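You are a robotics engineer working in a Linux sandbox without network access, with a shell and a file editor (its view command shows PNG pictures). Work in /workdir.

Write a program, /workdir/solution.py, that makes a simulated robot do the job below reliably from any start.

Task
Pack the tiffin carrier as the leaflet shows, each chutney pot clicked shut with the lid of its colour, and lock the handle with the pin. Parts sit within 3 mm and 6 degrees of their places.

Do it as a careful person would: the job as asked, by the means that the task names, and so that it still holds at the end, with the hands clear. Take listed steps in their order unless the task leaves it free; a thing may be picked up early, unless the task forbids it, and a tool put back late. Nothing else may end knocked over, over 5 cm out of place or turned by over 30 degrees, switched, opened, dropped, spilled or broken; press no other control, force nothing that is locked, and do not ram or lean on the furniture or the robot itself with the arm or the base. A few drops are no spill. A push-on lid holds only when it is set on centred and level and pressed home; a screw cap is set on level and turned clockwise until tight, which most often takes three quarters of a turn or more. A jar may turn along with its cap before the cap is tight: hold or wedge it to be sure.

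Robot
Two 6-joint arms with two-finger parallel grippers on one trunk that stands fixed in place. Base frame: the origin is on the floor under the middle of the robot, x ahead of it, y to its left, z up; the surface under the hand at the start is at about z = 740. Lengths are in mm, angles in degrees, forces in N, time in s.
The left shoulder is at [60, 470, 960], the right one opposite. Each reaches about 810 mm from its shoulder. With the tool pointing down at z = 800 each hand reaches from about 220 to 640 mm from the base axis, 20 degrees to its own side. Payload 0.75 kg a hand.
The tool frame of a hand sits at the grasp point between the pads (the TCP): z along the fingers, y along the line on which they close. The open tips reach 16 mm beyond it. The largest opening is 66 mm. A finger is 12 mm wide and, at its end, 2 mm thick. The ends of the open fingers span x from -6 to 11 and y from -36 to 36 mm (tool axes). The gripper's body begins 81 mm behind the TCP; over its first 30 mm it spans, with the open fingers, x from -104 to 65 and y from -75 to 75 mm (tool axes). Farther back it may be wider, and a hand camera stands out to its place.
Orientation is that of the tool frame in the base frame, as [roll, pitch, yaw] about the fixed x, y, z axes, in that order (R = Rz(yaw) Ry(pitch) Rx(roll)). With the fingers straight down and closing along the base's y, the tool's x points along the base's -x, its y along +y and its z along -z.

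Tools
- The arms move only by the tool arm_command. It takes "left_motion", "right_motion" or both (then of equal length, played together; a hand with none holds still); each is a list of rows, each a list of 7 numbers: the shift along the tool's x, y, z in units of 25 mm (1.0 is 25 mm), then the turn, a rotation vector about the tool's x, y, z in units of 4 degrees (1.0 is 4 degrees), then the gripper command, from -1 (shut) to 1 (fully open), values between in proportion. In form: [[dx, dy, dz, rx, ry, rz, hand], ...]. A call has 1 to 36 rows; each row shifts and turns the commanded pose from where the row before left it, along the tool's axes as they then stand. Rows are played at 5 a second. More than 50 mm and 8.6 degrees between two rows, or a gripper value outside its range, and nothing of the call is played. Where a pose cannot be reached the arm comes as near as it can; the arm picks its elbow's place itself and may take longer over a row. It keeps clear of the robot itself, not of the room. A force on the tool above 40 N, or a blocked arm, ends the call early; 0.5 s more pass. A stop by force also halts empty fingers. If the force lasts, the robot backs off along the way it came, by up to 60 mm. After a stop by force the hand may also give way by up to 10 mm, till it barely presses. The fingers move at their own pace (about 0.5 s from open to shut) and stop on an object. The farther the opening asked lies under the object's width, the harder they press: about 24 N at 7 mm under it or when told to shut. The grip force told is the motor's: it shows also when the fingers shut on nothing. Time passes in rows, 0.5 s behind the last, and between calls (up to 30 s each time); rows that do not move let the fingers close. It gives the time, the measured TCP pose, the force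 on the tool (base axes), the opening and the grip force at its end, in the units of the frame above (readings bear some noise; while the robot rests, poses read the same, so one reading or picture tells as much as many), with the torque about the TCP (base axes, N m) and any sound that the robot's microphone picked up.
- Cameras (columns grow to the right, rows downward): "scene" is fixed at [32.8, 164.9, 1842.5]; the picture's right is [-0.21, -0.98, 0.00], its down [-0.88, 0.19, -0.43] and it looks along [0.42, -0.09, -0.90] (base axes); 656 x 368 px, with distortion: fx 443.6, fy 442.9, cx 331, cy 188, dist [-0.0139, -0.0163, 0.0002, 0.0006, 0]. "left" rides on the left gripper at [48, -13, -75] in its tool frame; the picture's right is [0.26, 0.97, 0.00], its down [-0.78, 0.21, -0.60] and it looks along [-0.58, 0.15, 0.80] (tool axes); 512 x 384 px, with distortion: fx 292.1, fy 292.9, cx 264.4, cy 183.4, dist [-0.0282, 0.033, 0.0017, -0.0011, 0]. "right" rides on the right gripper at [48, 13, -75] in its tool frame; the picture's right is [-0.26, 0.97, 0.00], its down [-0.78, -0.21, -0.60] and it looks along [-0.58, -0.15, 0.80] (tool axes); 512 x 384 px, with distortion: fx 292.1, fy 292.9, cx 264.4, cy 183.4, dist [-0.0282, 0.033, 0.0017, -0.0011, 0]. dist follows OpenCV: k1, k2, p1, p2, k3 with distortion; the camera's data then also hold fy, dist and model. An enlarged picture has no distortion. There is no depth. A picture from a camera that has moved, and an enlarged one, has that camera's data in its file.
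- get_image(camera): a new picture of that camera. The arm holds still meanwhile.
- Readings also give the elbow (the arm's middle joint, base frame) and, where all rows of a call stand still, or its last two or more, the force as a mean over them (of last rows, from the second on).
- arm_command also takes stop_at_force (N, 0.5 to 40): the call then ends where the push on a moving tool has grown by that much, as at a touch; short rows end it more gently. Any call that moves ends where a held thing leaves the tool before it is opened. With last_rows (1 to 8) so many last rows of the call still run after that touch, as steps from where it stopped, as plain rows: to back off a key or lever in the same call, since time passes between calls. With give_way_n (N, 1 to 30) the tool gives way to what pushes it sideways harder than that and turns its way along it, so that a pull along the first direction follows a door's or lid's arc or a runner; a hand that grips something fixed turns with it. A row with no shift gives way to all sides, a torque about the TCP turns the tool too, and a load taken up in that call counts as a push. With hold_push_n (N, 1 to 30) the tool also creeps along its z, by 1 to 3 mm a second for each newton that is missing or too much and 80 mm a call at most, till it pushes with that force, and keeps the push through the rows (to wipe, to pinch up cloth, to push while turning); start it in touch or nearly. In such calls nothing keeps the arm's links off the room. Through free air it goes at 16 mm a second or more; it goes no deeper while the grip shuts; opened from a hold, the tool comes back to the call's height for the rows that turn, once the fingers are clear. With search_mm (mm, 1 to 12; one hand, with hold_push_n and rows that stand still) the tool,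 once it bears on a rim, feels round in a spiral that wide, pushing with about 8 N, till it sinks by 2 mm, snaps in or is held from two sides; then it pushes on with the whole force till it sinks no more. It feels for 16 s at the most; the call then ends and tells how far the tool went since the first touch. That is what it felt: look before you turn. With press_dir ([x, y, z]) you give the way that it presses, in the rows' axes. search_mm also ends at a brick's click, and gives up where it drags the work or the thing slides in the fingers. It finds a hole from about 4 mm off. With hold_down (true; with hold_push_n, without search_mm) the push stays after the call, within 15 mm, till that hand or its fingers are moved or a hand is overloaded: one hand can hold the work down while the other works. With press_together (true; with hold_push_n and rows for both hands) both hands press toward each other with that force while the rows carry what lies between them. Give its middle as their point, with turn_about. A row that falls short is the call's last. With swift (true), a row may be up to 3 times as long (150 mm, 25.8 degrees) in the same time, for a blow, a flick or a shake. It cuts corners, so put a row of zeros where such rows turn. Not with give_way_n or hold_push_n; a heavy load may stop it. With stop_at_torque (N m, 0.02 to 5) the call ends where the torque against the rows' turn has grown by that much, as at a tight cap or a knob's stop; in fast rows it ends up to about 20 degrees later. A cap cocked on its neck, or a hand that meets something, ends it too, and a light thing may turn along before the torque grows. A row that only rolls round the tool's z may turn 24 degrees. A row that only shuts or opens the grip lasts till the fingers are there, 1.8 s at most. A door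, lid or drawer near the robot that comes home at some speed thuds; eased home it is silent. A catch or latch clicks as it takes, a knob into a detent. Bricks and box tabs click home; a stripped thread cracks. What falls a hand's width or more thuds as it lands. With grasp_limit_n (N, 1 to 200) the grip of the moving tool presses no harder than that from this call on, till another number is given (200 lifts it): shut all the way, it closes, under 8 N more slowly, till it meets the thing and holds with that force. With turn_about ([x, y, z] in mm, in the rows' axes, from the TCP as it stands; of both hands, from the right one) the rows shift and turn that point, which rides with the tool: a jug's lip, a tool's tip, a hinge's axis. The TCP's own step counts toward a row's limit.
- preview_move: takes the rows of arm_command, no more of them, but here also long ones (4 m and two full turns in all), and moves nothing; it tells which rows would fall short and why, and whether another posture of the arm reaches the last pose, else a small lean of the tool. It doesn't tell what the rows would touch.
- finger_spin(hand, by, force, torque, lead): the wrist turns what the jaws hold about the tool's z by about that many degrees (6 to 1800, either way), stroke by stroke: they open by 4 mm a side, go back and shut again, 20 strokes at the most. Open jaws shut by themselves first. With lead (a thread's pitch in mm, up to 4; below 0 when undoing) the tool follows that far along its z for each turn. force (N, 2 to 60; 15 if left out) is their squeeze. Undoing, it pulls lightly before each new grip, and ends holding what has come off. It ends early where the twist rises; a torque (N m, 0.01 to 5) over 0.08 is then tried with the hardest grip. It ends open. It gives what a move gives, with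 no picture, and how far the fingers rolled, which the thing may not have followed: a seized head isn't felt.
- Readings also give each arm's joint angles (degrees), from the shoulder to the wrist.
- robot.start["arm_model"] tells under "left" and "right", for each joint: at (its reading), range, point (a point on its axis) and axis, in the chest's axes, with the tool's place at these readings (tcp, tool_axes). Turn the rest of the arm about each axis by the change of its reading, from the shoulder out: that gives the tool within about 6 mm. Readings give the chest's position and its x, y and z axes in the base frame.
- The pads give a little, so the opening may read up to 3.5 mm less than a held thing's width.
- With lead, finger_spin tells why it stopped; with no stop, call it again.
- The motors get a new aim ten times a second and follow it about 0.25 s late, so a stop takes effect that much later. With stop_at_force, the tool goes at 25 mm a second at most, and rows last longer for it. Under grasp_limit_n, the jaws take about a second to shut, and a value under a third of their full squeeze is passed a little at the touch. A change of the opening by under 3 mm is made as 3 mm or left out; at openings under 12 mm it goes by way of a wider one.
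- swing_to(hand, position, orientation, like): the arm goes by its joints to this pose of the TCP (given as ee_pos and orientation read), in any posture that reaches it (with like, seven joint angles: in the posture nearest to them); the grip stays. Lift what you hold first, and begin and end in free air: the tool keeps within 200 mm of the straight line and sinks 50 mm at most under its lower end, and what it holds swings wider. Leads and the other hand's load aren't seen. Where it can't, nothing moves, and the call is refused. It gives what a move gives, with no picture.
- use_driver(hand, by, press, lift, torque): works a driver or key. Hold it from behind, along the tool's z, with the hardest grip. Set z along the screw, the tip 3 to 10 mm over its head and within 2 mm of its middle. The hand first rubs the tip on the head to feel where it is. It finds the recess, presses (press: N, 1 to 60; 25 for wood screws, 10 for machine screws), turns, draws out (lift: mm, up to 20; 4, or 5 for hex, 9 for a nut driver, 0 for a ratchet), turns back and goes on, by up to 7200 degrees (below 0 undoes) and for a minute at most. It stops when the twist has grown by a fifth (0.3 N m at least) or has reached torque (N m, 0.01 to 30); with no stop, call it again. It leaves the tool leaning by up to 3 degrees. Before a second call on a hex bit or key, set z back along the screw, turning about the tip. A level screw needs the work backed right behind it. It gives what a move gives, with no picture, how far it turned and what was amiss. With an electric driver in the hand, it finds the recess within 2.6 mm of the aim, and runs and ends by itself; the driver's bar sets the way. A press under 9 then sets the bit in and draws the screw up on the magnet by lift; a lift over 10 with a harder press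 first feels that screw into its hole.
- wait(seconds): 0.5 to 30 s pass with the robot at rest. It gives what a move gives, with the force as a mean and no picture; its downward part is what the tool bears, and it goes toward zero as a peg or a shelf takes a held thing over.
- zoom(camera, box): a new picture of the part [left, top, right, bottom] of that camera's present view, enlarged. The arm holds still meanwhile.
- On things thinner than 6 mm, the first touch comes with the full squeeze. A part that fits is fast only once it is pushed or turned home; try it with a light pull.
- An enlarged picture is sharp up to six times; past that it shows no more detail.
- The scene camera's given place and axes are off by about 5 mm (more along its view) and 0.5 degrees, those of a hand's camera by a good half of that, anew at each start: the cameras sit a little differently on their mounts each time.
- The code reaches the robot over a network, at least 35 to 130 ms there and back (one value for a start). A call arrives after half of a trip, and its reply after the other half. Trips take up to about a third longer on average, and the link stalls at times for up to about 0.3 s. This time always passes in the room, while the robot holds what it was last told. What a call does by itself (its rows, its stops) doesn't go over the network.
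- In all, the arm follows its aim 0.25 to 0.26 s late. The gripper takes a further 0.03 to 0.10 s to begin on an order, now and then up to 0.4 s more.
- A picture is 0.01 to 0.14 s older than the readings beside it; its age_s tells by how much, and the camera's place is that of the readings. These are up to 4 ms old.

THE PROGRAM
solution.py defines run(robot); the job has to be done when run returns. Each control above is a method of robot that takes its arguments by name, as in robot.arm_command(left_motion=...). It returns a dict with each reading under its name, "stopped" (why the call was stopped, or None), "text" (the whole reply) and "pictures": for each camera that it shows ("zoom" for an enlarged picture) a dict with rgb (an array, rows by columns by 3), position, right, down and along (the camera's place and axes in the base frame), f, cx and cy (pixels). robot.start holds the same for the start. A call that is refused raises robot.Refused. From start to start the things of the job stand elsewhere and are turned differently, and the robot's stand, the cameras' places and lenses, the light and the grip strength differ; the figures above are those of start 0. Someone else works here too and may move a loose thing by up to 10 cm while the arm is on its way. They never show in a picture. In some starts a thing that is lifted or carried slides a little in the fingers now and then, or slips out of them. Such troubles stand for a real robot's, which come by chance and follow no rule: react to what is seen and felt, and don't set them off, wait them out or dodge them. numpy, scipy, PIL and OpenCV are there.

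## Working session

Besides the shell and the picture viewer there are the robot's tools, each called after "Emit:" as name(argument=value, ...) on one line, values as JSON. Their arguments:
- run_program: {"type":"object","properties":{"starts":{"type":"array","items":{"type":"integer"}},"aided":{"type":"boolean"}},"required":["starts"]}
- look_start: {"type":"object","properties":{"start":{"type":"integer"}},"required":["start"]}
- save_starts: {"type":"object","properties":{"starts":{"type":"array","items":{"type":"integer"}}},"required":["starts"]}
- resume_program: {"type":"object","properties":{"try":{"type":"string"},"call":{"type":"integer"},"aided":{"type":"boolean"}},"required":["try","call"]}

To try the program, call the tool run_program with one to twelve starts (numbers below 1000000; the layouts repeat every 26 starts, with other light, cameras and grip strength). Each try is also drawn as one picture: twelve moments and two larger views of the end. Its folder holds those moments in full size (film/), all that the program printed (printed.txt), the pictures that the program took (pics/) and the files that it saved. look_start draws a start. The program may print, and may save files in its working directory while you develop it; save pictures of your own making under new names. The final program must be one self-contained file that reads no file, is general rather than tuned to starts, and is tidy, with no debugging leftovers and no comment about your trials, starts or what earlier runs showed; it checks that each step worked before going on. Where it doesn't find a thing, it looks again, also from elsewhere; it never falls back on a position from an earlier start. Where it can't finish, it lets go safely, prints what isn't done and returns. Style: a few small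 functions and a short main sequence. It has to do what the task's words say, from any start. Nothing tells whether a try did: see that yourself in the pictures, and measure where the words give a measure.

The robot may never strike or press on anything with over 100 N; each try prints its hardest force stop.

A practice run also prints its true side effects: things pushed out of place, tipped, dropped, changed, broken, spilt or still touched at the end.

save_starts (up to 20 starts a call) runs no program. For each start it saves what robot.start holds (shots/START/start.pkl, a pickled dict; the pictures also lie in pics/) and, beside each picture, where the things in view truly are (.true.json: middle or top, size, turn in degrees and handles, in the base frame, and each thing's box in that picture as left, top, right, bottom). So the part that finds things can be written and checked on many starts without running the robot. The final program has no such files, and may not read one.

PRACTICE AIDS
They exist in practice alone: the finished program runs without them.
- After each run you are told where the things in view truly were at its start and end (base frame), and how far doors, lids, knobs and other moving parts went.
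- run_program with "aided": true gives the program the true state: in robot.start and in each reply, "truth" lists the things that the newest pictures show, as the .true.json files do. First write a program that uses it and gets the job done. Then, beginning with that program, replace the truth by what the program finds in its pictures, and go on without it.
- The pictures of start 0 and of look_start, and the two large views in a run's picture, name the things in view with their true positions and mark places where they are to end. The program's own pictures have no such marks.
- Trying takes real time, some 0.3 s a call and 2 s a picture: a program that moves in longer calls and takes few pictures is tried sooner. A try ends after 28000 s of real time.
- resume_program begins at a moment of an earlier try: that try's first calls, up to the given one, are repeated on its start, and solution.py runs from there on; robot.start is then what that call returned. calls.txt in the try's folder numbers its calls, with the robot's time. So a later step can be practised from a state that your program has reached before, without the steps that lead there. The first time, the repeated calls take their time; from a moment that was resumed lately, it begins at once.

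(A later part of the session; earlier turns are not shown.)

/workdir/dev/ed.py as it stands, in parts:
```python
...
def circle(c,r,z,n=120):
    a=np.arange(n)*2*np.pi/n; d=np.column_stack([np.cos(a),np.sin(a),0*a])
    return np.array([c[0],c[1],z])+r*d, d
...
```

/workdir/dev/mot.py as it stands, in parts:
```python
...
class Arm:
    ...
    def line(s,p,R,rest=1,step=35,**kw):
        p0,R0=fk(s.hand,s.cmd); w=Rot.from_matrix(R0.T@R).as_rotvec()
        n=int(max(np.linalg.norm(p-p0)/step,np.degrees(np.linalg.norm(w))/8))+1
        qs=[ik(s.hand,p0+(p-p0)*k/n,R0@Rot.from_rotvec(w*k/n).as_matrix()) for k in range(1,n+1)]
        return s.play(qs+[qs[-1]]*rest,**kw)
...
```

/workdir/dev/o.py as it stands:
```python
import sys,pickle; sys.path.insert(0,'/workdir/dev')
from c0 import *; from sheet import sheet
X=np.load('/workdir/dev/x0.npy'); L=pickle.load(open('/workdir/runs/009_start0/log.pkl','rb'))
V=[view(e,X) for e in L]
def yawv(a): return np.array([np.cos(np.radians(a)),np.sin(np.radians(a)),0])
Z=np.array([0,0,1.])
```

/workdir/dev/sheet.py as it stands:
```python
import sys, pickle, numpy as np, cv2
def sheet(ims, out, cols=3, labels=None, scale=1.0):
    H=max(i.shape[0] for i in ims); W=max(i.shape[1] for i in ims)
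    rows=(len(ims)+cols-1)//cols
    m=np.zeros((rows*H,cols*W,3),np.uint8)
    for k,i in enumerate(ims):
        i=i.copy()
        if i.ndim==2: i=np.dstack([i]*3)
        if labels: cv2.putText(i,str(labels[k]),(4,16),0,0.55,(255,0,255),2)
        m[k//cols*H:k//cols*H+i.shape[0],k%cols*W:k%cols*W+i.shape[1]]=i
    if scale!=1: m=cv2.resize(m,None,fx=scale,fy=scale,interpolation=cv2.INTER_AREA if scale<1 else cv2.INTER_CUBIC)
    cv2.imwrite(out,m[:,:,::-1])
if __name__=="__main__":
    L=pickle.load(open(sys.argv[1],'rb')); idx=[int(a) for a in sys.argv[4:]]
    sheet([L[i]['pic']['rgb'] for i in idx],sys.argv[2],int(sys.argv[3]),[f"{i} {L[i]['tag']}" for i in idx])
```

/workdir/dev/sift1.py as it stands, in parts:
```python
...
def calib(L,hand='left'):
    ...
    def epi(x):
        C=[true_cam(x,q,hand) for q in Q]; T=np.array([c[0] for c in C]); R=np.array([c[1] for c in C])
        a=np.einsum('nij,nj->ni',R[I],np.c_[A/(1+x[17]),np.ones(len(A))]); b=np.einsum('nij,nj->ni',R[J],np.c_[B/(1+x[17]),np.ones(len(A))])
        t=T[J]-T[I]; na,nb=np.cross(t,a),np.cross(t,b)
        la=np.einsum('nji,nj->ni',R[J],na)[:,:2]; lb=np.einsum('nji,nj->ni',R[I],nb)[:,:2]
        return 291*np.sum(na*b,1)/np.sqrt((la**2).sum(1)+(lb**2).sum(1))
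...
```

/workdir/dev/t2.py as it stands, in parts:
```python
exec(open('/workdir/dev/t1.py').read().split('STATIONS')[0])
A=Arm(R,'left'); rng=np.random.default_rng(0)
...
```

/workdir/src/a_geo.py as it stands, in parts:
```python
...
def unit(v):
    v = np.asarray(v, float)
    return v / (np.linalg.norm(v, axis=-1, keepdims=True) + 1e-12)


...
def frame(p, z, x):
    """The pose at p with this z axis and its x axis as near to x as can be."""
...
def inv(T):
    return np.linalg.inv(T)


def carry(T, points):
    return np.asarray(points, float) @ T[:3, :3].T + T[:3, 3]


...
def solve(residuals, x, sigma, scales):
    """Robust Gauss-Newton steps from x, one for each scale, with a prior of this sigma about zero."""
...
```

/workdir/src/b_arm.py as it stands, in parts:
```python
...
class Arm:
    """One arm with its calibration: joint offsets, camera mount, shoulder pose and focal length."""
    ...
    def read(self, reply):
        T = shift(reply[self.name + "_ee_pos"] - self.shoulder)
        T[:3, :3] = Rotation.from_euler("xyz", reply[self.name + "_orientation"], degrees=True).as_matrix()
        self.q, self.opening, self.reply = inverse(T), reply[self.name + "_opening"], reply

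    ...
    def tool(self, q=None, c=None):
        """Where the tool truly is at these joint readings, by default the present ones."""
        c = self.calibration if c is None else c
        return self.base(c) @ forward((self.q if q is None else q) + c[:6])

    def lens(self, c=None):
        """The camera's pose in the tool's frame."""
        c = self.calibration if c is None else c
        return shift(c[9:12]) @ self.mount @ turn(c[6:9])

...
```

```bash
cd /workdir; cat > dev/h.py <<'E'
# development helpers
import sys,pickle,time,glob,os; sys.path.insert(0,'/workdir/dev')
for _f in sorted(glob.glob('/workdir/src/[a-y]_*.py')): exec(compile(open(_f).read(),_f,'exec'))
from sheet import sheet
np.set_printoptions(suppress=True,precision=2,linewidth=220)
def load(path):
    D=pickle.load(open(path,'rb'))
    class R: start=D['start']
    arms={h:Arm(R,h) for h in('left','right')}; views=[]; truth={}
    for e in D['views']:
        A=arms[e['arm']]; A.q=e['q']; A.opening=e['opening']; views.append(View(A,e['pic']))
        for t in e['truth'] or []: truth[(t['name'],tuple(t['centre']))]=t
    return arms,views,list(truth.values())
def ortho(v,T,w,h,s,grid=10,img=None):
    Xg,Yg=np.meshgrid(np.arange(-w*s,w*s)/s,-np.arange(-h*s,h*s)/s); uv=v.project(carry(T,np.dstack([Xg,Yg,0*Xg]))).astype(np.float32)
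    im=cv2.remap(v.rgb if img is None else img,uv[...,0],uv[...,1],cv2.INTER_CUBIC)
    return gridded(im,w,h,s,grid) if grid else im
def gridded(im,w,h,s,grid):
    im=np.ascontiguousarray(im.astype(np.uint8)); ov=im.copy()
    for k in range(-int(w//grid),int(w//grid)+1):
        x=int(round((k*grid+w)*s)); cv2.line(ov,(x,0),(x,im.shape[0]),(0,255,255) if k else (255,0,0)); cv2.putText(im,str(k*grid),(x+1,im.shape[0]-4),0,0.35,(255,255,0))
    for k in range(-int(h//grid),int(h//grid)+1):
        y=int(round((h-k*grid)*s)); cv2.line(ov,(0,y),(im.shape[1],y),(0,255,255) if k else (255,0,0)); cv2.putText(im,str(k*grid),(1,y-2),0,0.35,(255,255,0))
    return cv2.addWeighted(im,0.7,ov,0.3,0)
E
cat > src/c_view.py <<'E'

# ---------------------------------------------------------------- pictures

def finger_corners(opening):
    """The corners of each finger's hull, in the tool's frame."""
    rings = [(16.5, -4.5, 8.5, 0, 2), (-29, -22, 23, 4, 22), (-47, -28, 28, 7, 27), (-57, -22, 22, 8, 27)]
    return [np.array([[x, side * (opening / 2 + y), z] for z, x0, x1, y0, y1 in rings for x in (x0, x1) for y in (y0, y1)])
            for side in (1, -1)]


class View:
    """A picture of a hand camera, with the arm's readings at that moment."""

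    def __init__(self, arm, picture):
        self.arm, self.q, self.rgb = arm, arm.q.copy(), picture["rgb"]
        self.f, self.centre = picture["f"], np.array([picture["cx"], picture["cy"]])
        self.smooth = cv2.GaussianBlur(self.rgb.astype(np.float32), (0, 0), 0.7)
        self.clear = np.ones(self.rgb.shape[:2], np.float32)
        for corners in finger_corners(arm.opening):
            self.cover(carry(arm.tool(), corners), 1.5)

    def pose(self, c=None):
        return self.arm.tool(self.q, c) @ self.arm.lens(c)

    def project(self, points, c=None):
        c = self.arm.calibration if c is None else c
        P = carry(inv(self.pose(c)), points)
        return self.centre + self.f * (1 + c[17]) * P[..., :2] / np.maximum(P[..., 2:], 3.0)

    def cover(self, points, margin):
        """Marks the part of the picture that a convex body hides."""
        pad = margin * np.vstack([np.eye(3), -np.eye(3)])
        hull = cv2.convexHull(self.project((points[:, None] + pad).reshape(-1, 3)).astype(np.int32))
        cv2.fillConvexPoly(self.clear, hull, 0.0)

    def sample(self, uv):
        """Colours at these pixels, and whether each is in the picture and not hidden."""
        flat = uv.reshape(-1, uv.shape[-2], 2).astype(np.float32)
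        colours, clear = (cv2.remap(image, flat, None, cv2.INTER_LINEAR) for image in (self.smooth, self.clear))
        return colours.reshape(uv.shape[:-1] + (3,)), clear.reshape(uv.shape[:-1]) > 0.99


def match_features(views):
    """Pairs of like features in two views: both views' numbers and both normalised image points."""
    sift = cv2.SIFT_create(900, contrastThreshold=0.015, enable_precise_upscale=True)
    found, pairs = [], []
    for view in views:
        mask = cv2.erode(view.clear, np.ones((15, 15))).astype(np.uint8)
        keys, marks = sift.detectAndCompute(cv2.cvtColor(view.rgb, cv2.COLOR_RGB2GRAY), mask)
        if len(keys) > 5:
            rays = (np.array([key.pt for key in keys]) - view.centre) / view.f
            found.append((views.index(view), rays, np.sqrt(marks / marks.sum(1, keepdims=True))))
    for (i, rays_i, marks_i), (j, rays_j, marks_j) in itertools.combinations(found, 2):
        cost = 1 - marks_i @ marks_j.T
        best, two = cost.argmin(1), np.partition(cost, 1, axis=1)
        good = (two[:, 0] < 0.55 * two[:, 1]) & (cost.argmin(0)[best] == np.arange(len(best)))
        if good.sum() >= 5:
            pairs.append(np.column_stack([np.tile([i, j], (good.sum(), 1)), rays_i[good], rays_j[best[good]]]))
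    return np.vstack(pairs)


def feature_rays(views, pairs, calibrations):
    """For both ends of each pair: the camera's rotation, its place and the ray to the feature."""
    poses = np.array([view.pose(calibrations[view.arm]) for view in views])
    focal = np.array([1 + calibrations[view.arm][17] for view in views])
    for end in (0, 1):
        k = pairs[:, end].astype(int)
        rays = np.column_stack([pairs[:, 2 + 2 * end:4 + 2 * end] / focal[k, None], np.ones(len(k))])
        yield poses[k, :3, :3], poses[k, :3, 3], np.einsum("nij,nj->ni", poses[k, :3, :3], rays)


def epipolar_misses(views, pairs, calibrations):
    """By how many pixels the two rays of each pair miss each other."""
    (Ra, pa, a), (Rb, pb, b) = feature_rays(views, pairs, calibrations)
    na, nb = np.cross(pb - pa, a), np.cross(pb - pa, b)
    slopes = np.hstack([np.einsum("nji,nj->ni", Rb, na)[:, :2], np.einsum("nji,nj->ni", Ra, nb)[:, :2]])
    return views[0].f * np.sum(na * b, 1) / np.linalg.norm(slopes, axis=1)


def calibrate(arms, views, pairs, scales):
    split = lambda x: dict(zip(arms, x.reshape(2, -1)))
    x = solve(lambda x: epipolar_misses(views, pairs, split(x)), np.concatenate([arm.calibration for arm in arms]),
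              np.tile(Arm.SIGMA, 2), scales)
    for arm, c in split(x).items():
        arm.calibration = c

E
cat > dev/t3.py <<'E'
exec(open('/workdir/dev/h.py').read())
ims=[]
for st in (0,1,2,4,5,8,10,11):
    arms,V,truth=load(f'runs/012_start{st}/survey.pkl'); A=list(arms.values()); t=time.time()
    P=match_features(V); t1=time.time()-t
    calibrate(A,V,P,[24,16,12,8,6,4,3,2,1.5,1,.7,.5,.5,.5])
    r=epipolar_misses(V,P,{a:a.calibration for a in A}); cross=(P[:,0]<16)&(P[:,1]>=16)
    print(st,len(P),(abs(r)<1).mean().round(2),(abs(r[cross])<1).sum(),round(t1,1),round(time.time()-t,1)); print(' ',A[0].calibration); print(' ',A[1].calibration)
    pickle.dump(([a.calibration for a in A],P),open(f'runs/012_start{st}/cal.pkl','wb'))
    Xg,Yg=np.meshgrid(np.arange(760,-640,-1.6),np.arange(920,180,-1.6)); G=np.dstack([Yg,Xg,0*Xg+750]); S=[]
    for v in V:
        c,ok=v.sample(v.project(G)); d=unit(v.pose()[:3,3]-G)[...,2]; c[~ok|(d<0.6)]=np.nan; S.append(c)
    ims.append(np.nan_to_num(np.nanmedian(S,0)).astype(np.uint8))
sheet(ims,'tmp/a.png',2)
E
python3 dev/t3.py 2>&1 | grep -v -i warn
```

```text
  ims.append(np.nan_to_num(np.nanmedian(S,0)).astype(np.uint8))
0 5105 0.58 955 1.6 4.0
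  [-0.69 -0.46  0.01  2.52  2.17 -2.39  0.19  0.16  0.05  2.05 -0.77 -6.26  0.22  0.32 -0.61 -0.88 -0.67  0.  ]
  [ 0.07  0.03  0.56  0.42  1.04  0.4   0.14 -0.03 -0.03 -4.46 -0.25  4.8   0.09 -0.32  0.61  0.88  0.67  0.  ]
1 7852 0.55 1319 1.5 4.3
  [-0.79 -0.12 -0.14  0.25 -1.9   1.16  0.09  0.13  0.09  0.11  2.66 -2.38 -0.07  0.11 -1.33  0.63 -0.17  0.  ]
  [-0.58  0.09 -0.13  0.32  1.72  2.68  0.3   0.06  0.18  0.95 -1.93  7.    0.15 -0.11  1.33 -0.63  0.17  0.  ]
2 5949 0.58 1240 1.3 3.8
  [-0.37 -0.06  0.06  1.8   0.4  -0.04  0.36  0.2   0.1   3.11  1.49 -1.56  0.22  0.01  0.25 -0.92 -0.19  0.  ]
  [ 0.62  0.34 -0.34 -1.41 -0.25 -5.18  0.05 -0.03 -0.17  0.42 -0.61  2.19 -0.13 -0.01 -0.25  0.92  0.19 -0.  ]
4 5853 0.6 1210 1.6 4.1
  [-0.29  0.03 -0.    2.91  2.68 -3.5  -0.02  0.17 -0.04 -0.58  2.78  2.9  -0.01 -0.18  0.8  -0.46  0.34  0.  ]
  [ 1.11 -0.41 -0.41 -1.03 -0.9  -1.4   0.27  0.34  0.16  0.9   2.73 -0.69 -0.14  0.18 -0.8   0.46 -0.34  0.  ]
5 6194 0.61 1012 1.4 3.9
  [ 0.08 -0.4  -0.21 -0.05  1.96  4.27 -0.02 -0.04  0.06 -2.04  3.23  1.14  0.03  0.25  0.51 -0.8  -0.5   0.  ]
  [ 0.45  0.39 -0.06 -0.88  0.51 -1.24  0.2   0.03  0.04 -0.02 -2.78 -1.1   0.2  -0.25 -0.51  0.8   0.5   0.  ]
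8 10742 0.64 2100 2.0 5.2
  [-0.11  0.35  0.06  1.55 -0.12 -1.68  0.28  0.2   0.06 -0.35  2.07 -2.91 -0.01 -0.3   0.26 -0.23  0.2   0.  ]
  [ 0.37 -0.07 -0.58 -0.24 -1.19 -0.29  0.37  0.07  0.01  0.17  2.07 -2.37 -0.08  0.3  -0.26  0.23 -0.2   0.  ]
10 8088 0.58 1372 1.7 4.5
  [-0.69  0.33 -0.27  2.52  1.39 -1.05  0.46  0.12  0.09  3.86 -2.58 -5.68  0.13  0.05 -0.79 -0.05 -0.5   0.  ]
  [-0.12  0.44 -0.13  1.21  0.89 -0.34  0.22 -0.01 -0.01  1.51 -0.36 -1.37  0.1  -0.05  0.79  0.05  0.5  -0.  ]
11 6355 0.58 1009 1.6 4.2
  [-0.59 -0.03  0.28  3.9   0.34  1.41  0.61 -0.02  0.07 -0.09 -2.46 -1.59  0.09 -0.19 -0.89 -1.23 -0.31  0.  ]
  [-0.32  0.02 -0.82  2.57  0.08 -1.51  0.1  -0.05 -0.08 -4.35 -1.68  6.85  0.05  0.19  0.89  1.23  0.31  0.  ]
```

View /workdir/tmp/a.png

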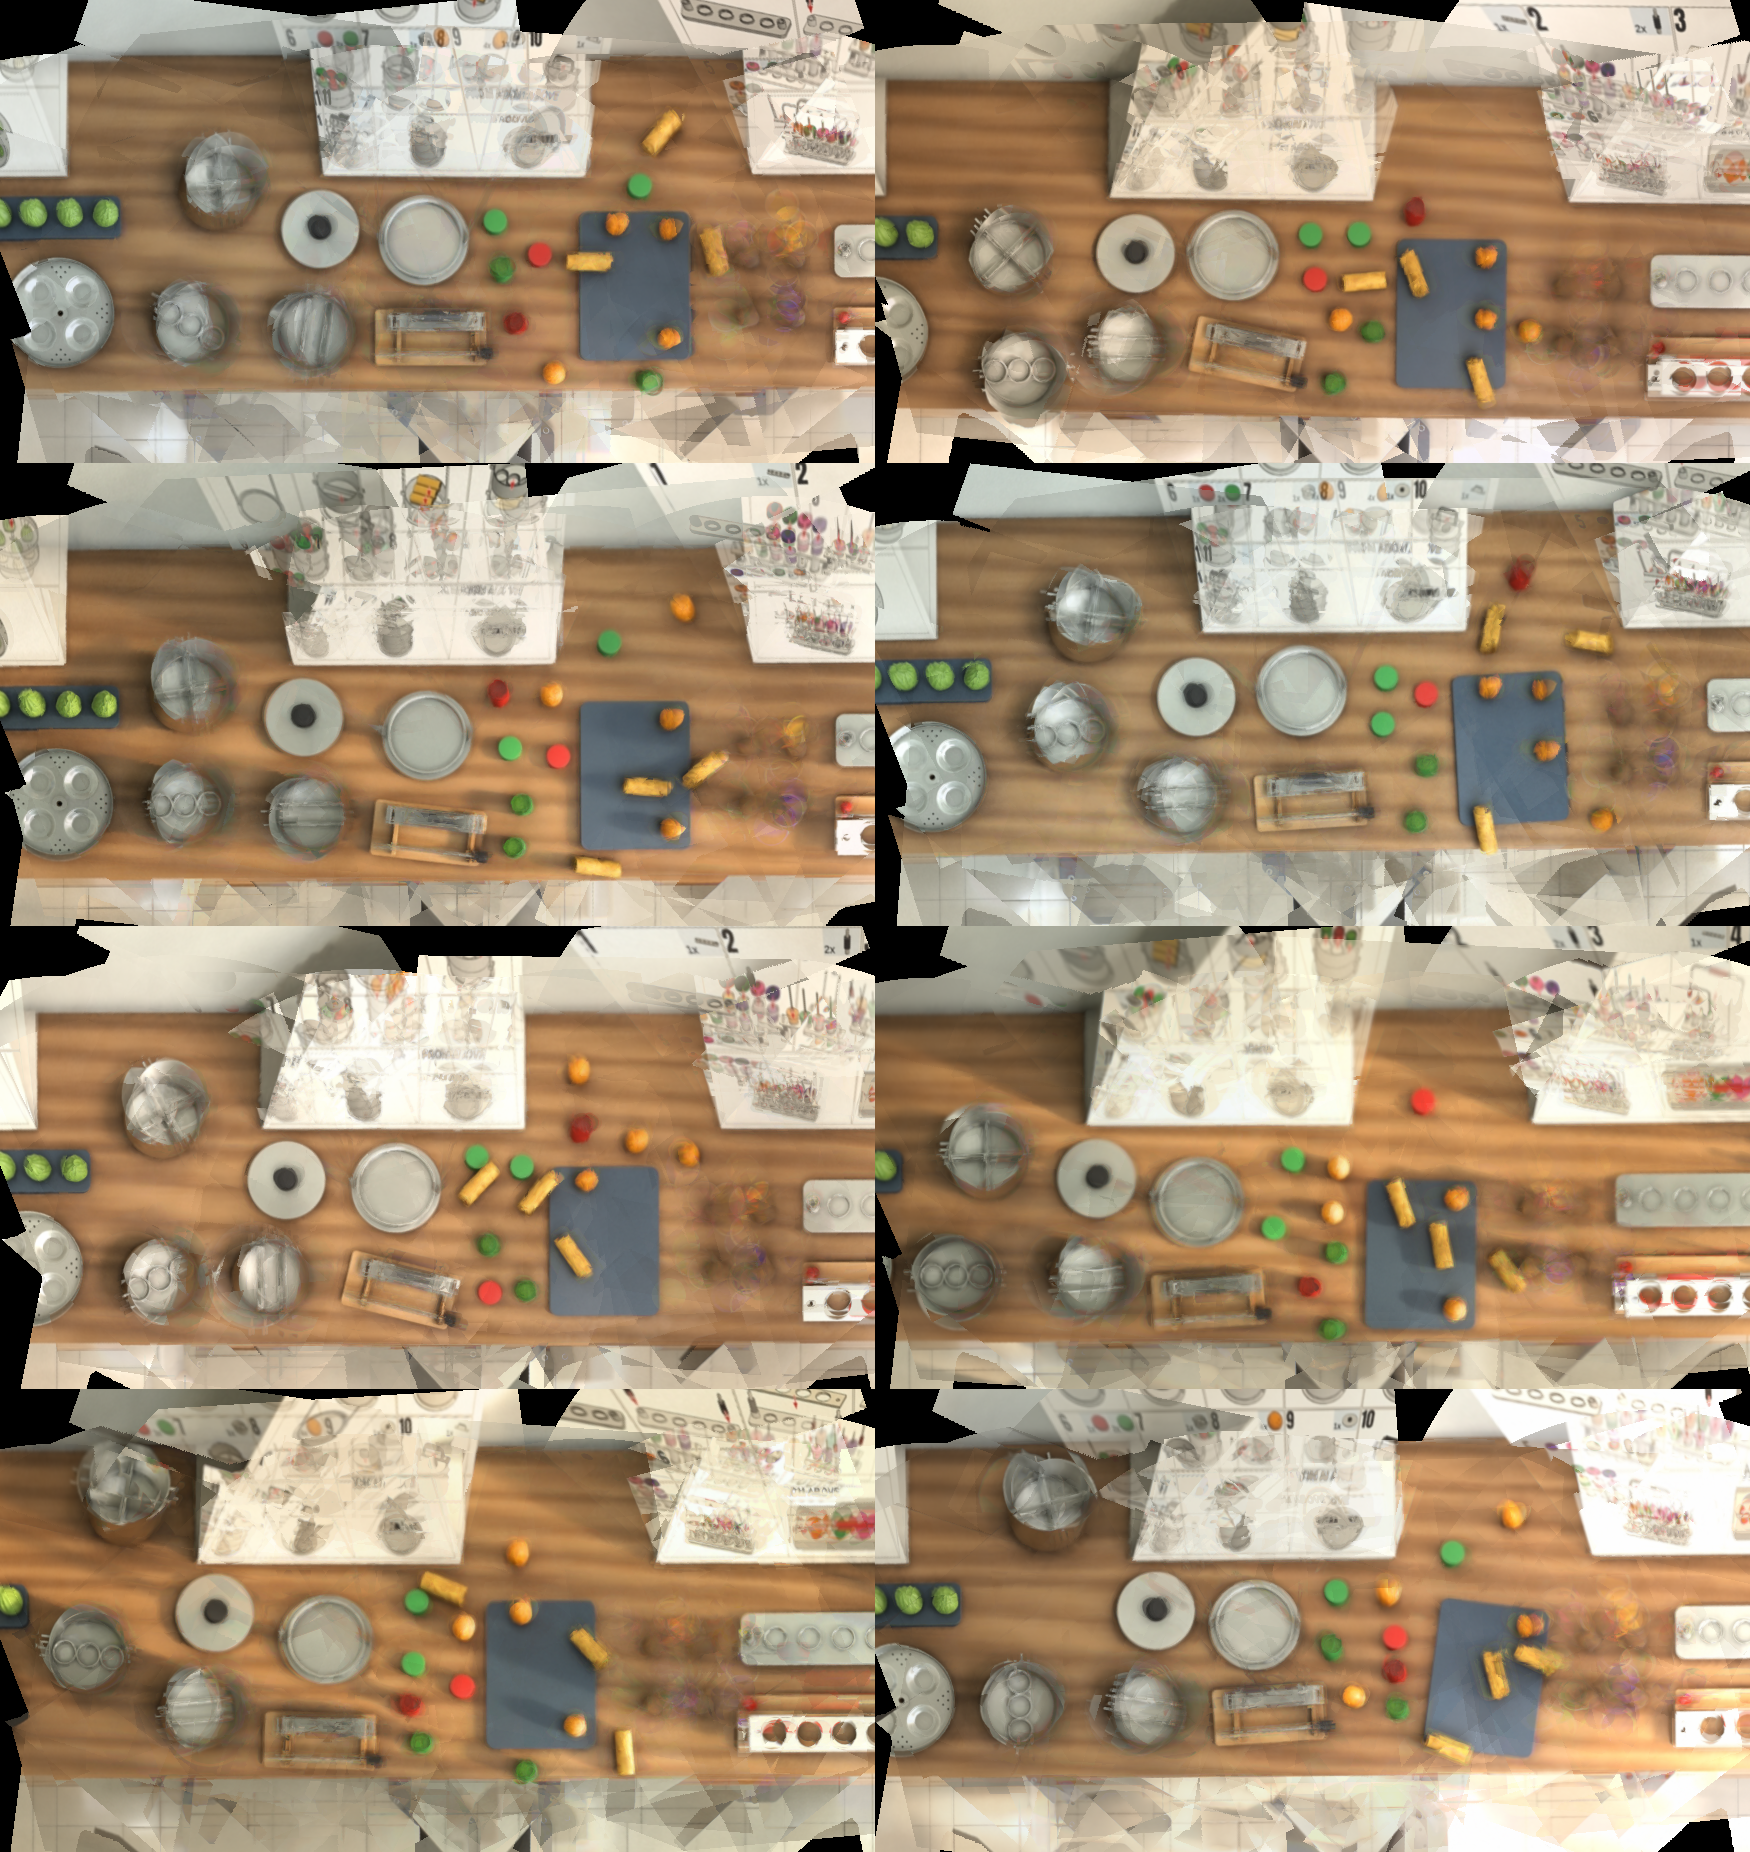

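```bash
cd /workdir; cat >> dev/h.py <<'E'
def loadc(st,run='012'):
    arms,V,truth=load(f'/workdir/runs/{run}_start{st}/survey.pkl'); c,P=pickle.load(open(f'/workdir/runs/{run}_start{st}/cal.pkl','rb'))
    for a,x in zip(arms.values(),c): a.calibration=x
    return arms,V,truth,P
E
cat > dev/t4.py <<'E'
exec(open('/workdir/dev/h.py').read())
rng=np.random.default_rng(0); ims=[]
col={'laddoo':(255,120,0),'cheela roll':(200,200,0),'green chutney pot':(0,120,0),'red chutney pot':(140,0,0),'green pot lid':(0,255,0),'red pot lid':(255,0,0),'tiffin lid':(128,128,255)}
for st in (0,1,2,4,5,8,10,11):
    arms,V,truth,P=loadc(st); im=np.full((420,420,3),255,np.uint8); print(st,len(truth),end=' ')
    for h in arms:
        vs=[v for v in V if v.arm.name==h]
        G=np.c_[rng.uniform(300,700,600),rng.uniform(-350,500,600),np.full(600,740)]
        C=np.vstack([c[ok] for c,ok in (v.sample(v.project(G)) for v in vs)]); f=lambda C:np.log((C[:,:2]+4)/(C[:,1:]+4))
        F=f(C); W=F[(F[:,0]>0.15)&(F[:,1]>0.2)]; w=np.median(W,0); print(w,end=' ')
        def dot(F,c):
            for a in F: cv2.circle(im,(int(200+a[0]*130),int(280-a[1]*130)),1,c,-1)
        dot(F[::3]-w,(60,60,60))
        for t in truth:
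            if t['name'] in col:
                p=np.array(t['centre'])+rng.uniform(-6,6,(6,3))+([40,0,0] if t['name']=='tiffin lid' else 0)
                C=np.vstack([c[ok] for c,ok in (v.sample(v.project(p)) for v in vs if v.pose()[2,3]-750>0.75*np.linalg.norm(v.pose()[:3,3]-p[0]))]+[np.zeros((0,3))]); dot(f(C)-w,col[t['name']])
    print()
    for k in np.arange(-1.5,2,0.5): cv2.line(im,(int(200+k*130),0),(int(200+k*130),420),(200,200,200)); cv2.line(im,(0,int(280-k*130)),(420,int(280-k*130)),(200,200,200))
    ims.append(im)
sheet(ims,'tmp/a.png',4)
E
python3 dev/t4.py
```

```text
0 16 [0.23 0.32] [0.32 0.39] 
1 16 [0.33 0.43] [0.31 0.38] 
2 16 [0.28 0.39] [0.31 0.41] 
4 16 [0.21 0.33] [0.25 0.36] 
5 16 [0.3  0.38] [0.32 0.42] 
8 16 [0.31 0.44] [0.33 0.48] 
10 16 [0.32 0.45] [0.3  0.45] 
11 16 [0.27 0.37] [0.3  0.38] 
```

View /workdir/tmp/a.png

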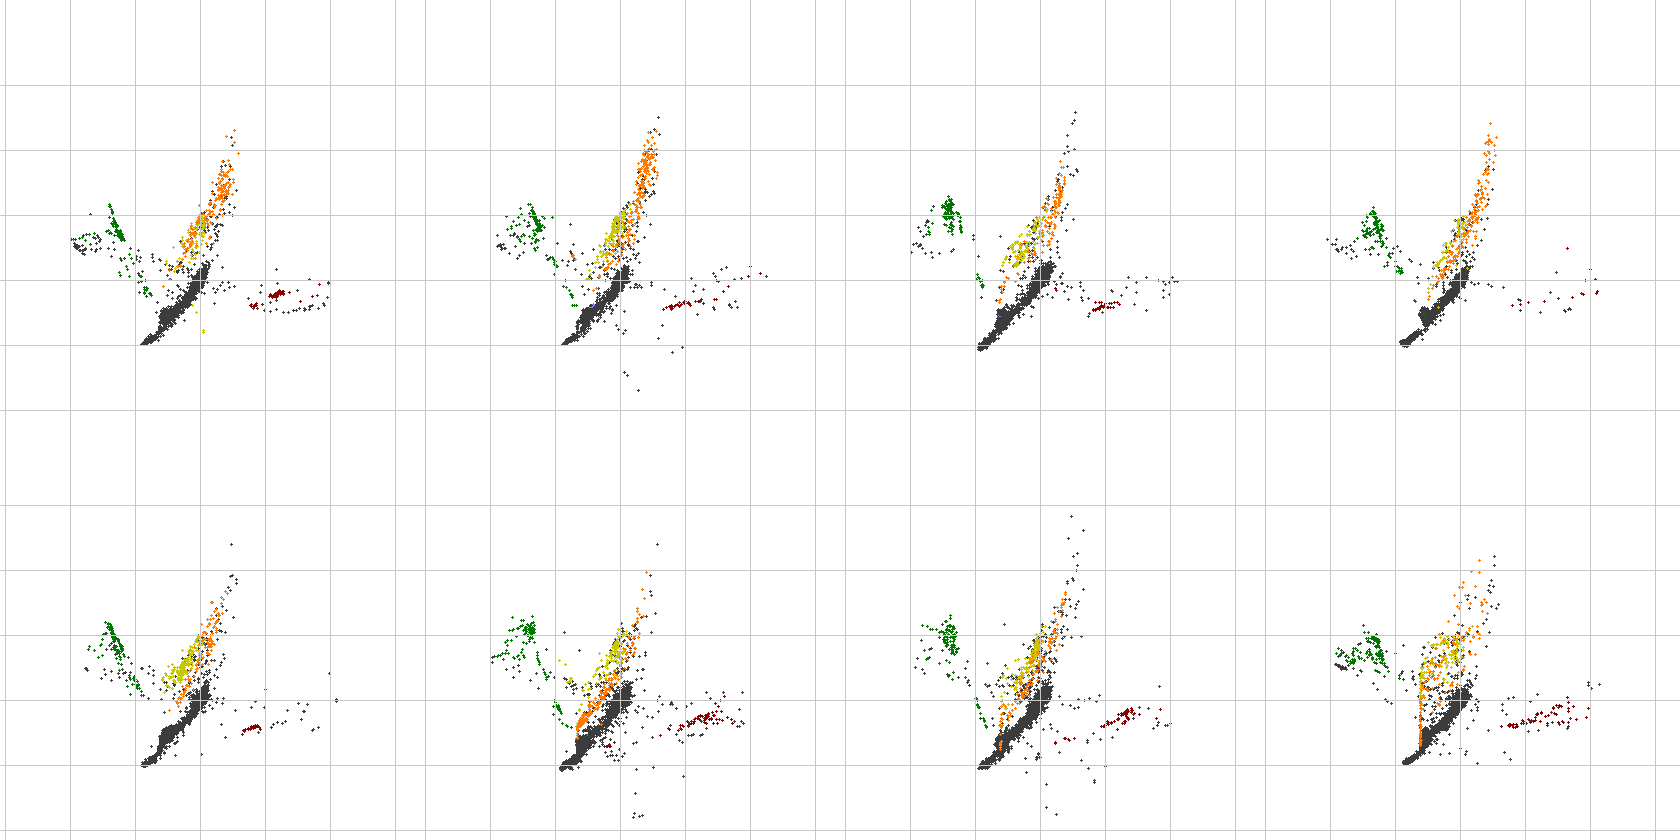

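```bash
cd /workdir; python3 - <<'E'
exec(open('dev/o.py').read())
ex=np.array([1.,0,0]); ey=np.array([0,1.,0])
ims=[ortho(V[42],(410,59,786),ey,Z,90,35,4.7,10),ortho(V[40],(410,59,763),ey,-ex,90,35,4.7,10),ortho(V[37],(410,59,804),ey,-ex,90,35,4.7,10),ortho(V[49],(410,59+35,790),ex,Z,45,28,5.8,10),
ortho(V[40],(360,59,763),ey,-ex,110,30,3.85,10),ortho(V[42],(360,59,763),ey,Z,110,30,3.85,10),
ortho(V[38],(360,59-85,763),ey,-ex,22,14,12,5),ortho(V[44],(360,59+80,763),ey,Z,22,14,12,5)]
sheet(ims,'tmp/a.png',2)
E
```

```text
(no output)
```

View /workdir/tmp/a.png

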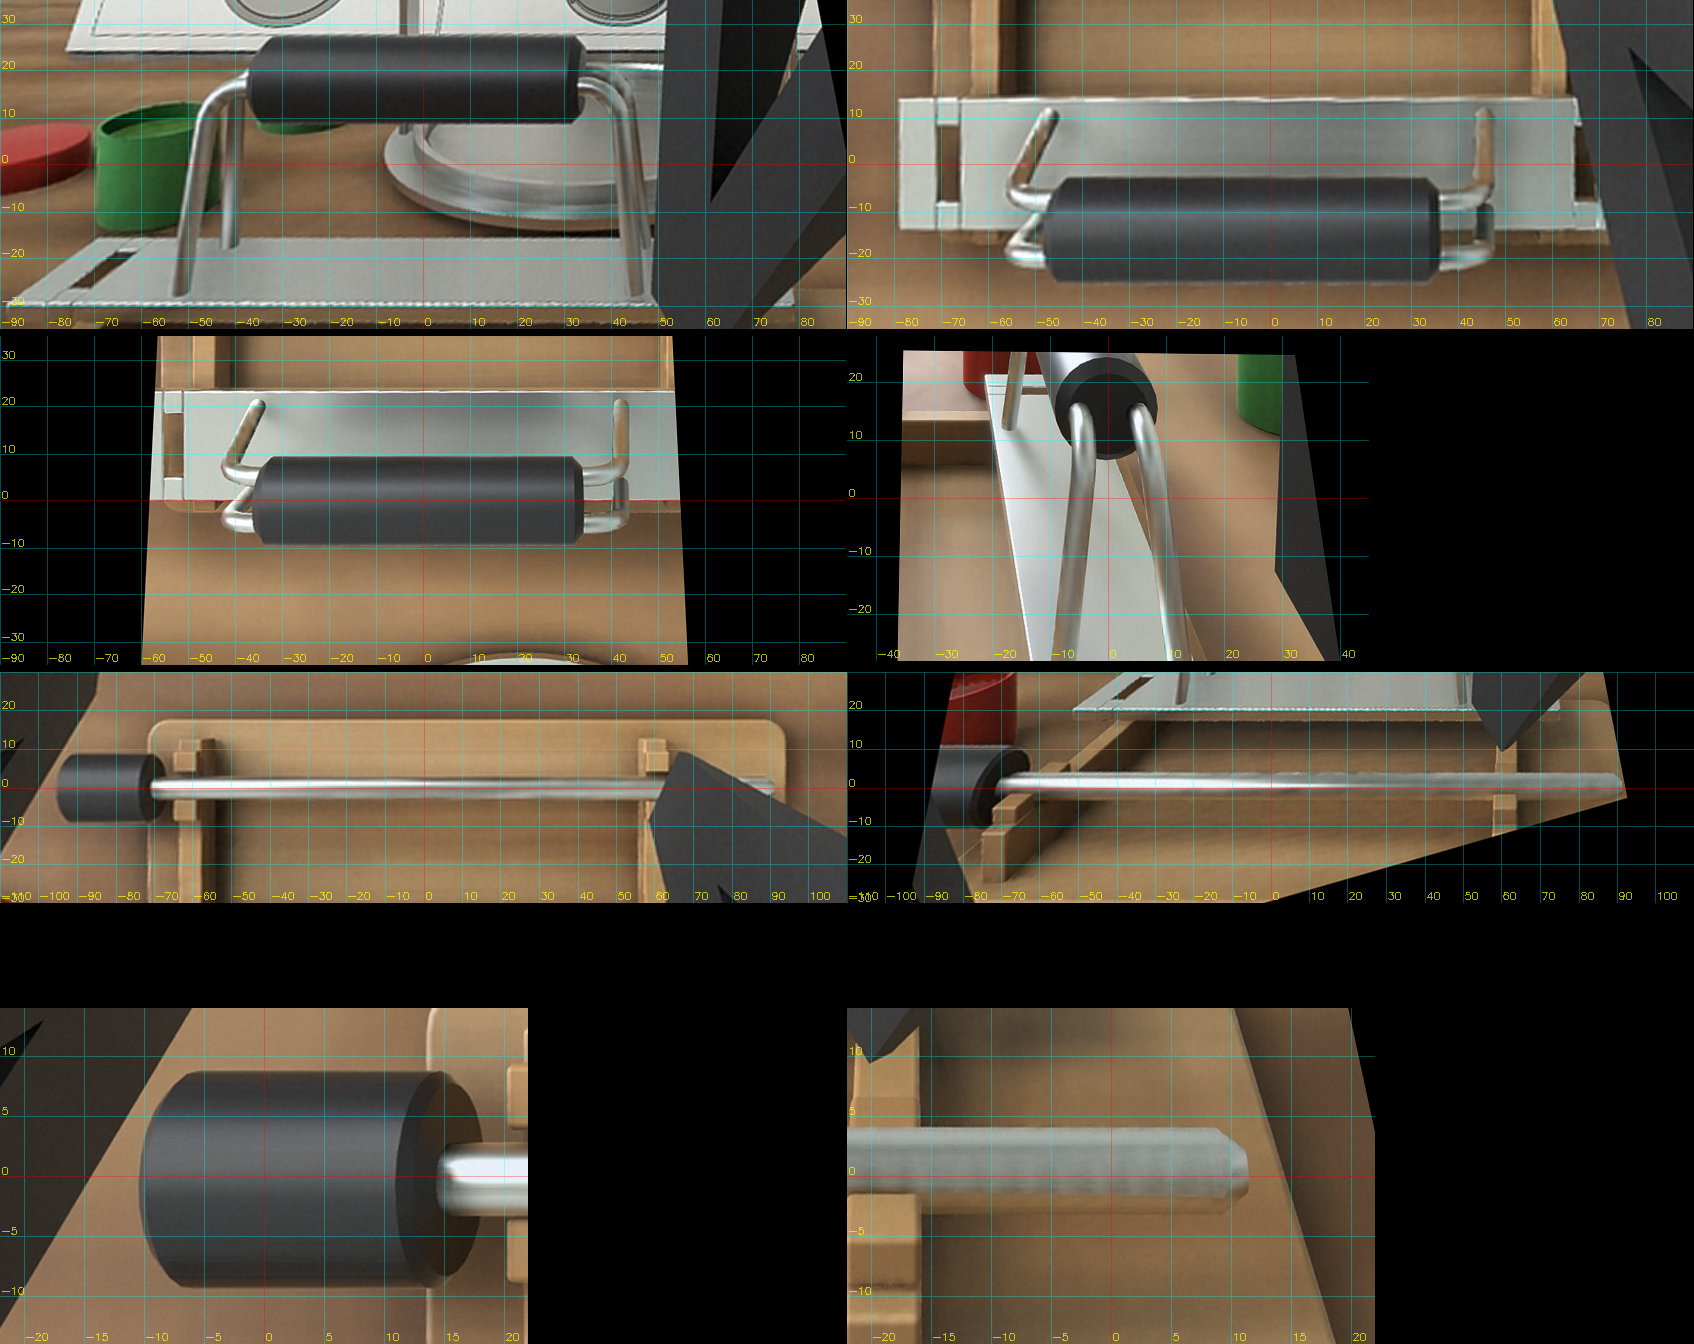

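```bash
cd /workdir; cat > dev/t5.py <<'E'
exec(open('/workdir/dev/h.py').read())
def cloud(V,P):
    cal={v.arm:v.arm.calibration for v in V}; r=epipolar_misses(V,P,cal); P=P[abs(r)<0.6]
    (Ra,pa,a),(Rb,pb,b)=feature_rays(V,P,cal); a,b=unit(a),unit(b); n=np.cross(a,b); s=np.sum(np.cross(pb-pa,b)*n,1)/np.sum(n*n,1)
    return (pa+a*s[:,None])[(np.linalg.norm(n,axis=1)>0.15)&(s>100)]
ims=[]
for st in (0,1,4,8):
    arms,V,truth,P=loadc(st); C=cloud(V,P)
    im=np.full((420+200,800,3),255,np.uint8)
    for p in C:
        if p[2]>730:
            c=cv2.applyColorMap(np.uint8([[np.clip((p[2]-740),0,255)]]),cv2.COLORMAP_JET)[0,0][::-1].tolist()
            cv2.circle(im,(int(400-p[1]/2),int(500-p[0]/2)),1,c,-1)
        if abs(p[1]-130)<250: cv2.circle(im,(int(p[0]*.7),int(615-(p[2]-730)*.7)),1,(0,0,0),-1)
    ims.append(im)
    c=[t for t in truth if t['name']=='tiffin carrier'][0]['centre']
    S=C[(C[:,0]>c[0]+90)&(C[:,0]<c[0]+260)&(abs(C[:,1]-c[1])<200)&(C[:,2]>770)]
    for k in (20,8,3,2,1):
        w=np.linalg.lstsq(np.c_[np.ones(len(S)),S[:,1],S[:,2]-740],S[:,0],rcond=None)[0]; S=S[abs(np.c_[np.ones(len(S)),S[:,1],S[:,2]-740]@w-S[:,0])<k]
    print(st,c,len(C),len(S),w.round(3).tolist(),S.min(0),S.max(0))
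sheet(ims,'tmp/a.png',2)
E
python3 dev/t5.py
```

```text
0 [545.0, 80.0, 827.0] 2107 424 [639.309, 0.004, 0.58] [ 657.57 -117.87  771.49] [790.04 234.06 998.75]
1 [511.0, 193.0, 827.0] 3300 857 [599.108, 0.011, 0.576] [620.98  -6.75 771.23] [ 752.66  390.68 1003.33]
4 [559.0, 73.0, 827.0] 2581 695 [647.139, -0.004, 0.574] [ 666.32 -123.24  774.34] [ 799.11  231.96 1006.55]
8 [479.0, 241.0, 827.0] 5384 1458 [603.969, -0.003, 0.578] [619.77  41.53 770.15] [738.82 411.01 975.32]
```

View /workdir/tmp/a.png

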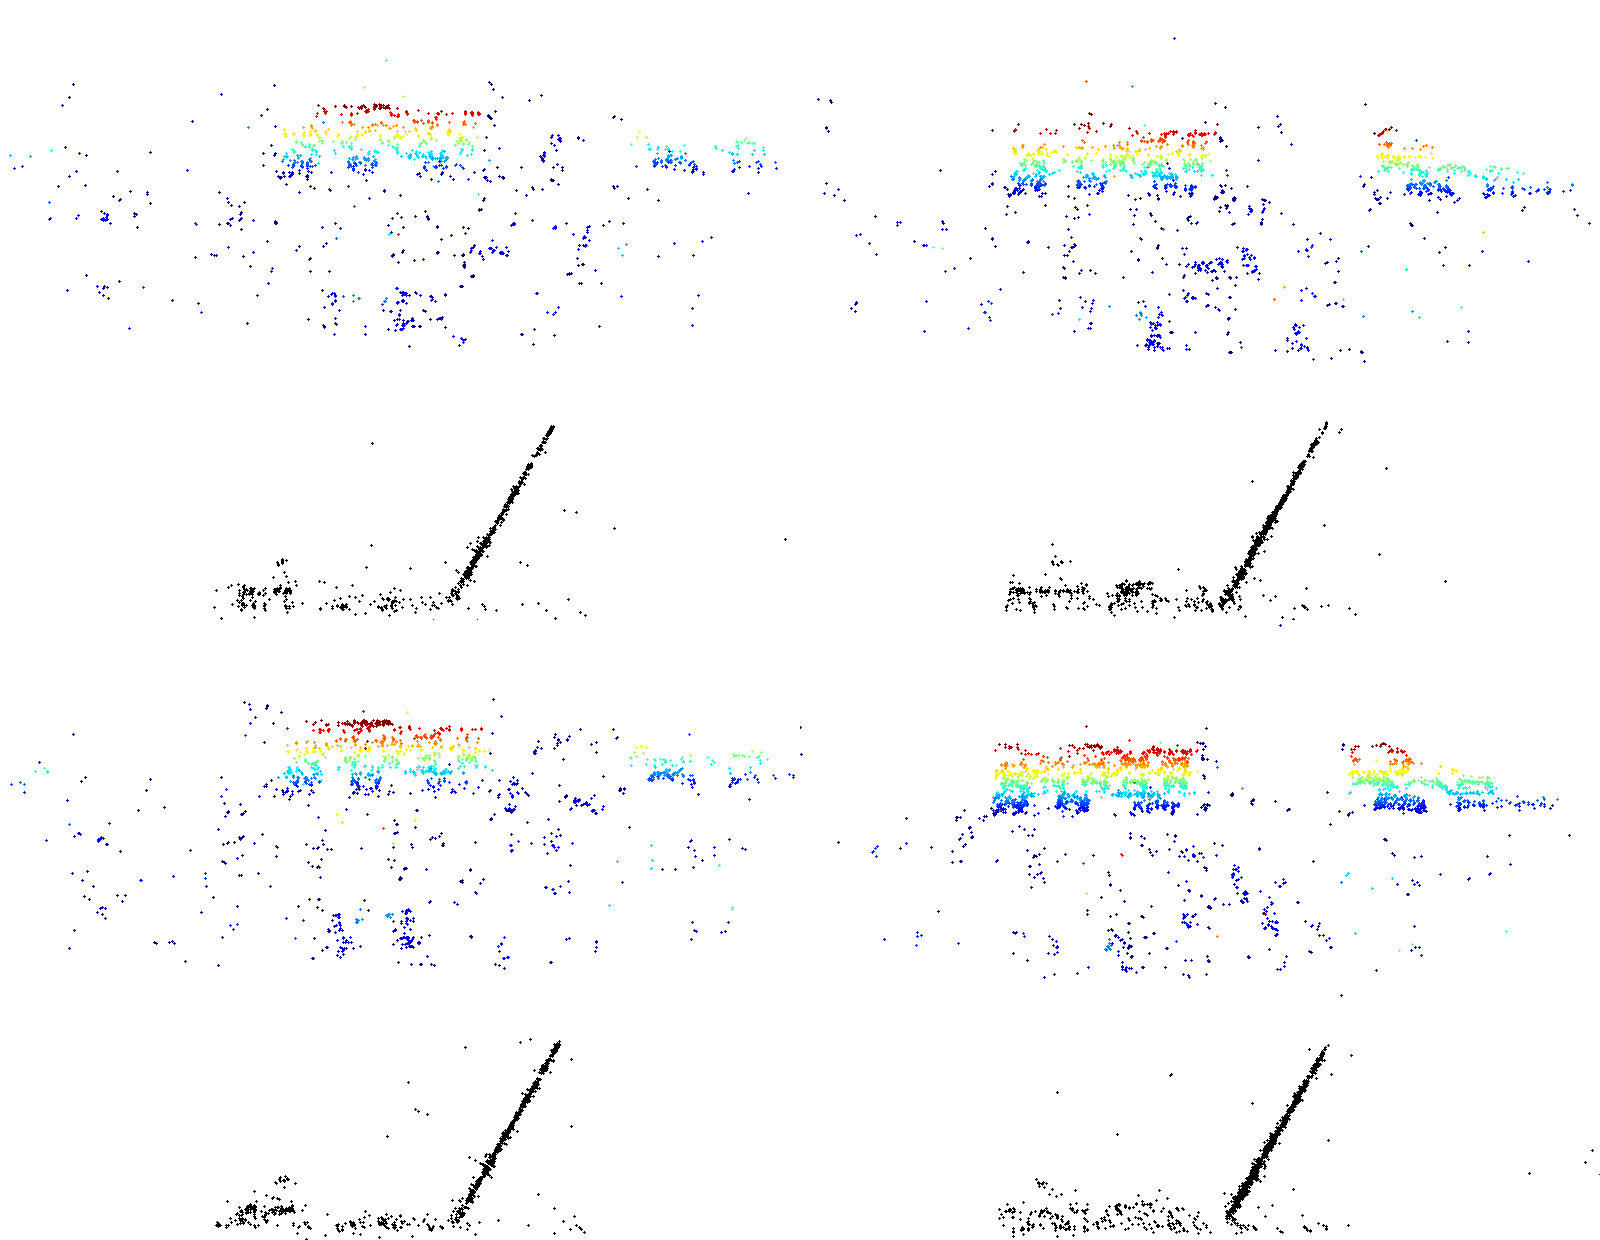

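```bash
cd /workdir; python3 - <<'E'
exec(open('dev/o.py').read())
up=unit([0.577,0,1]); ex=np.array([0,-1.,0]); n=np.cross(ex,up); o=np.array([645,0,740.])
ims=[]
for i,uv in ((56,(235,180)),(55,(250,170)),(59,(230,190)),(60,(220,190)),(61,(200,190)),(57,(200,190))):
    v=V[i]; d=v.ray(np.array(uv,float)); p=v.t+d*((o-v.t)@n)/(d@n)
    ims.append(ortho(v,p,ex,up,28,38,10,5))
sheet(ims,'tmp/a.png',3)
E
```

```text
(no output)
```

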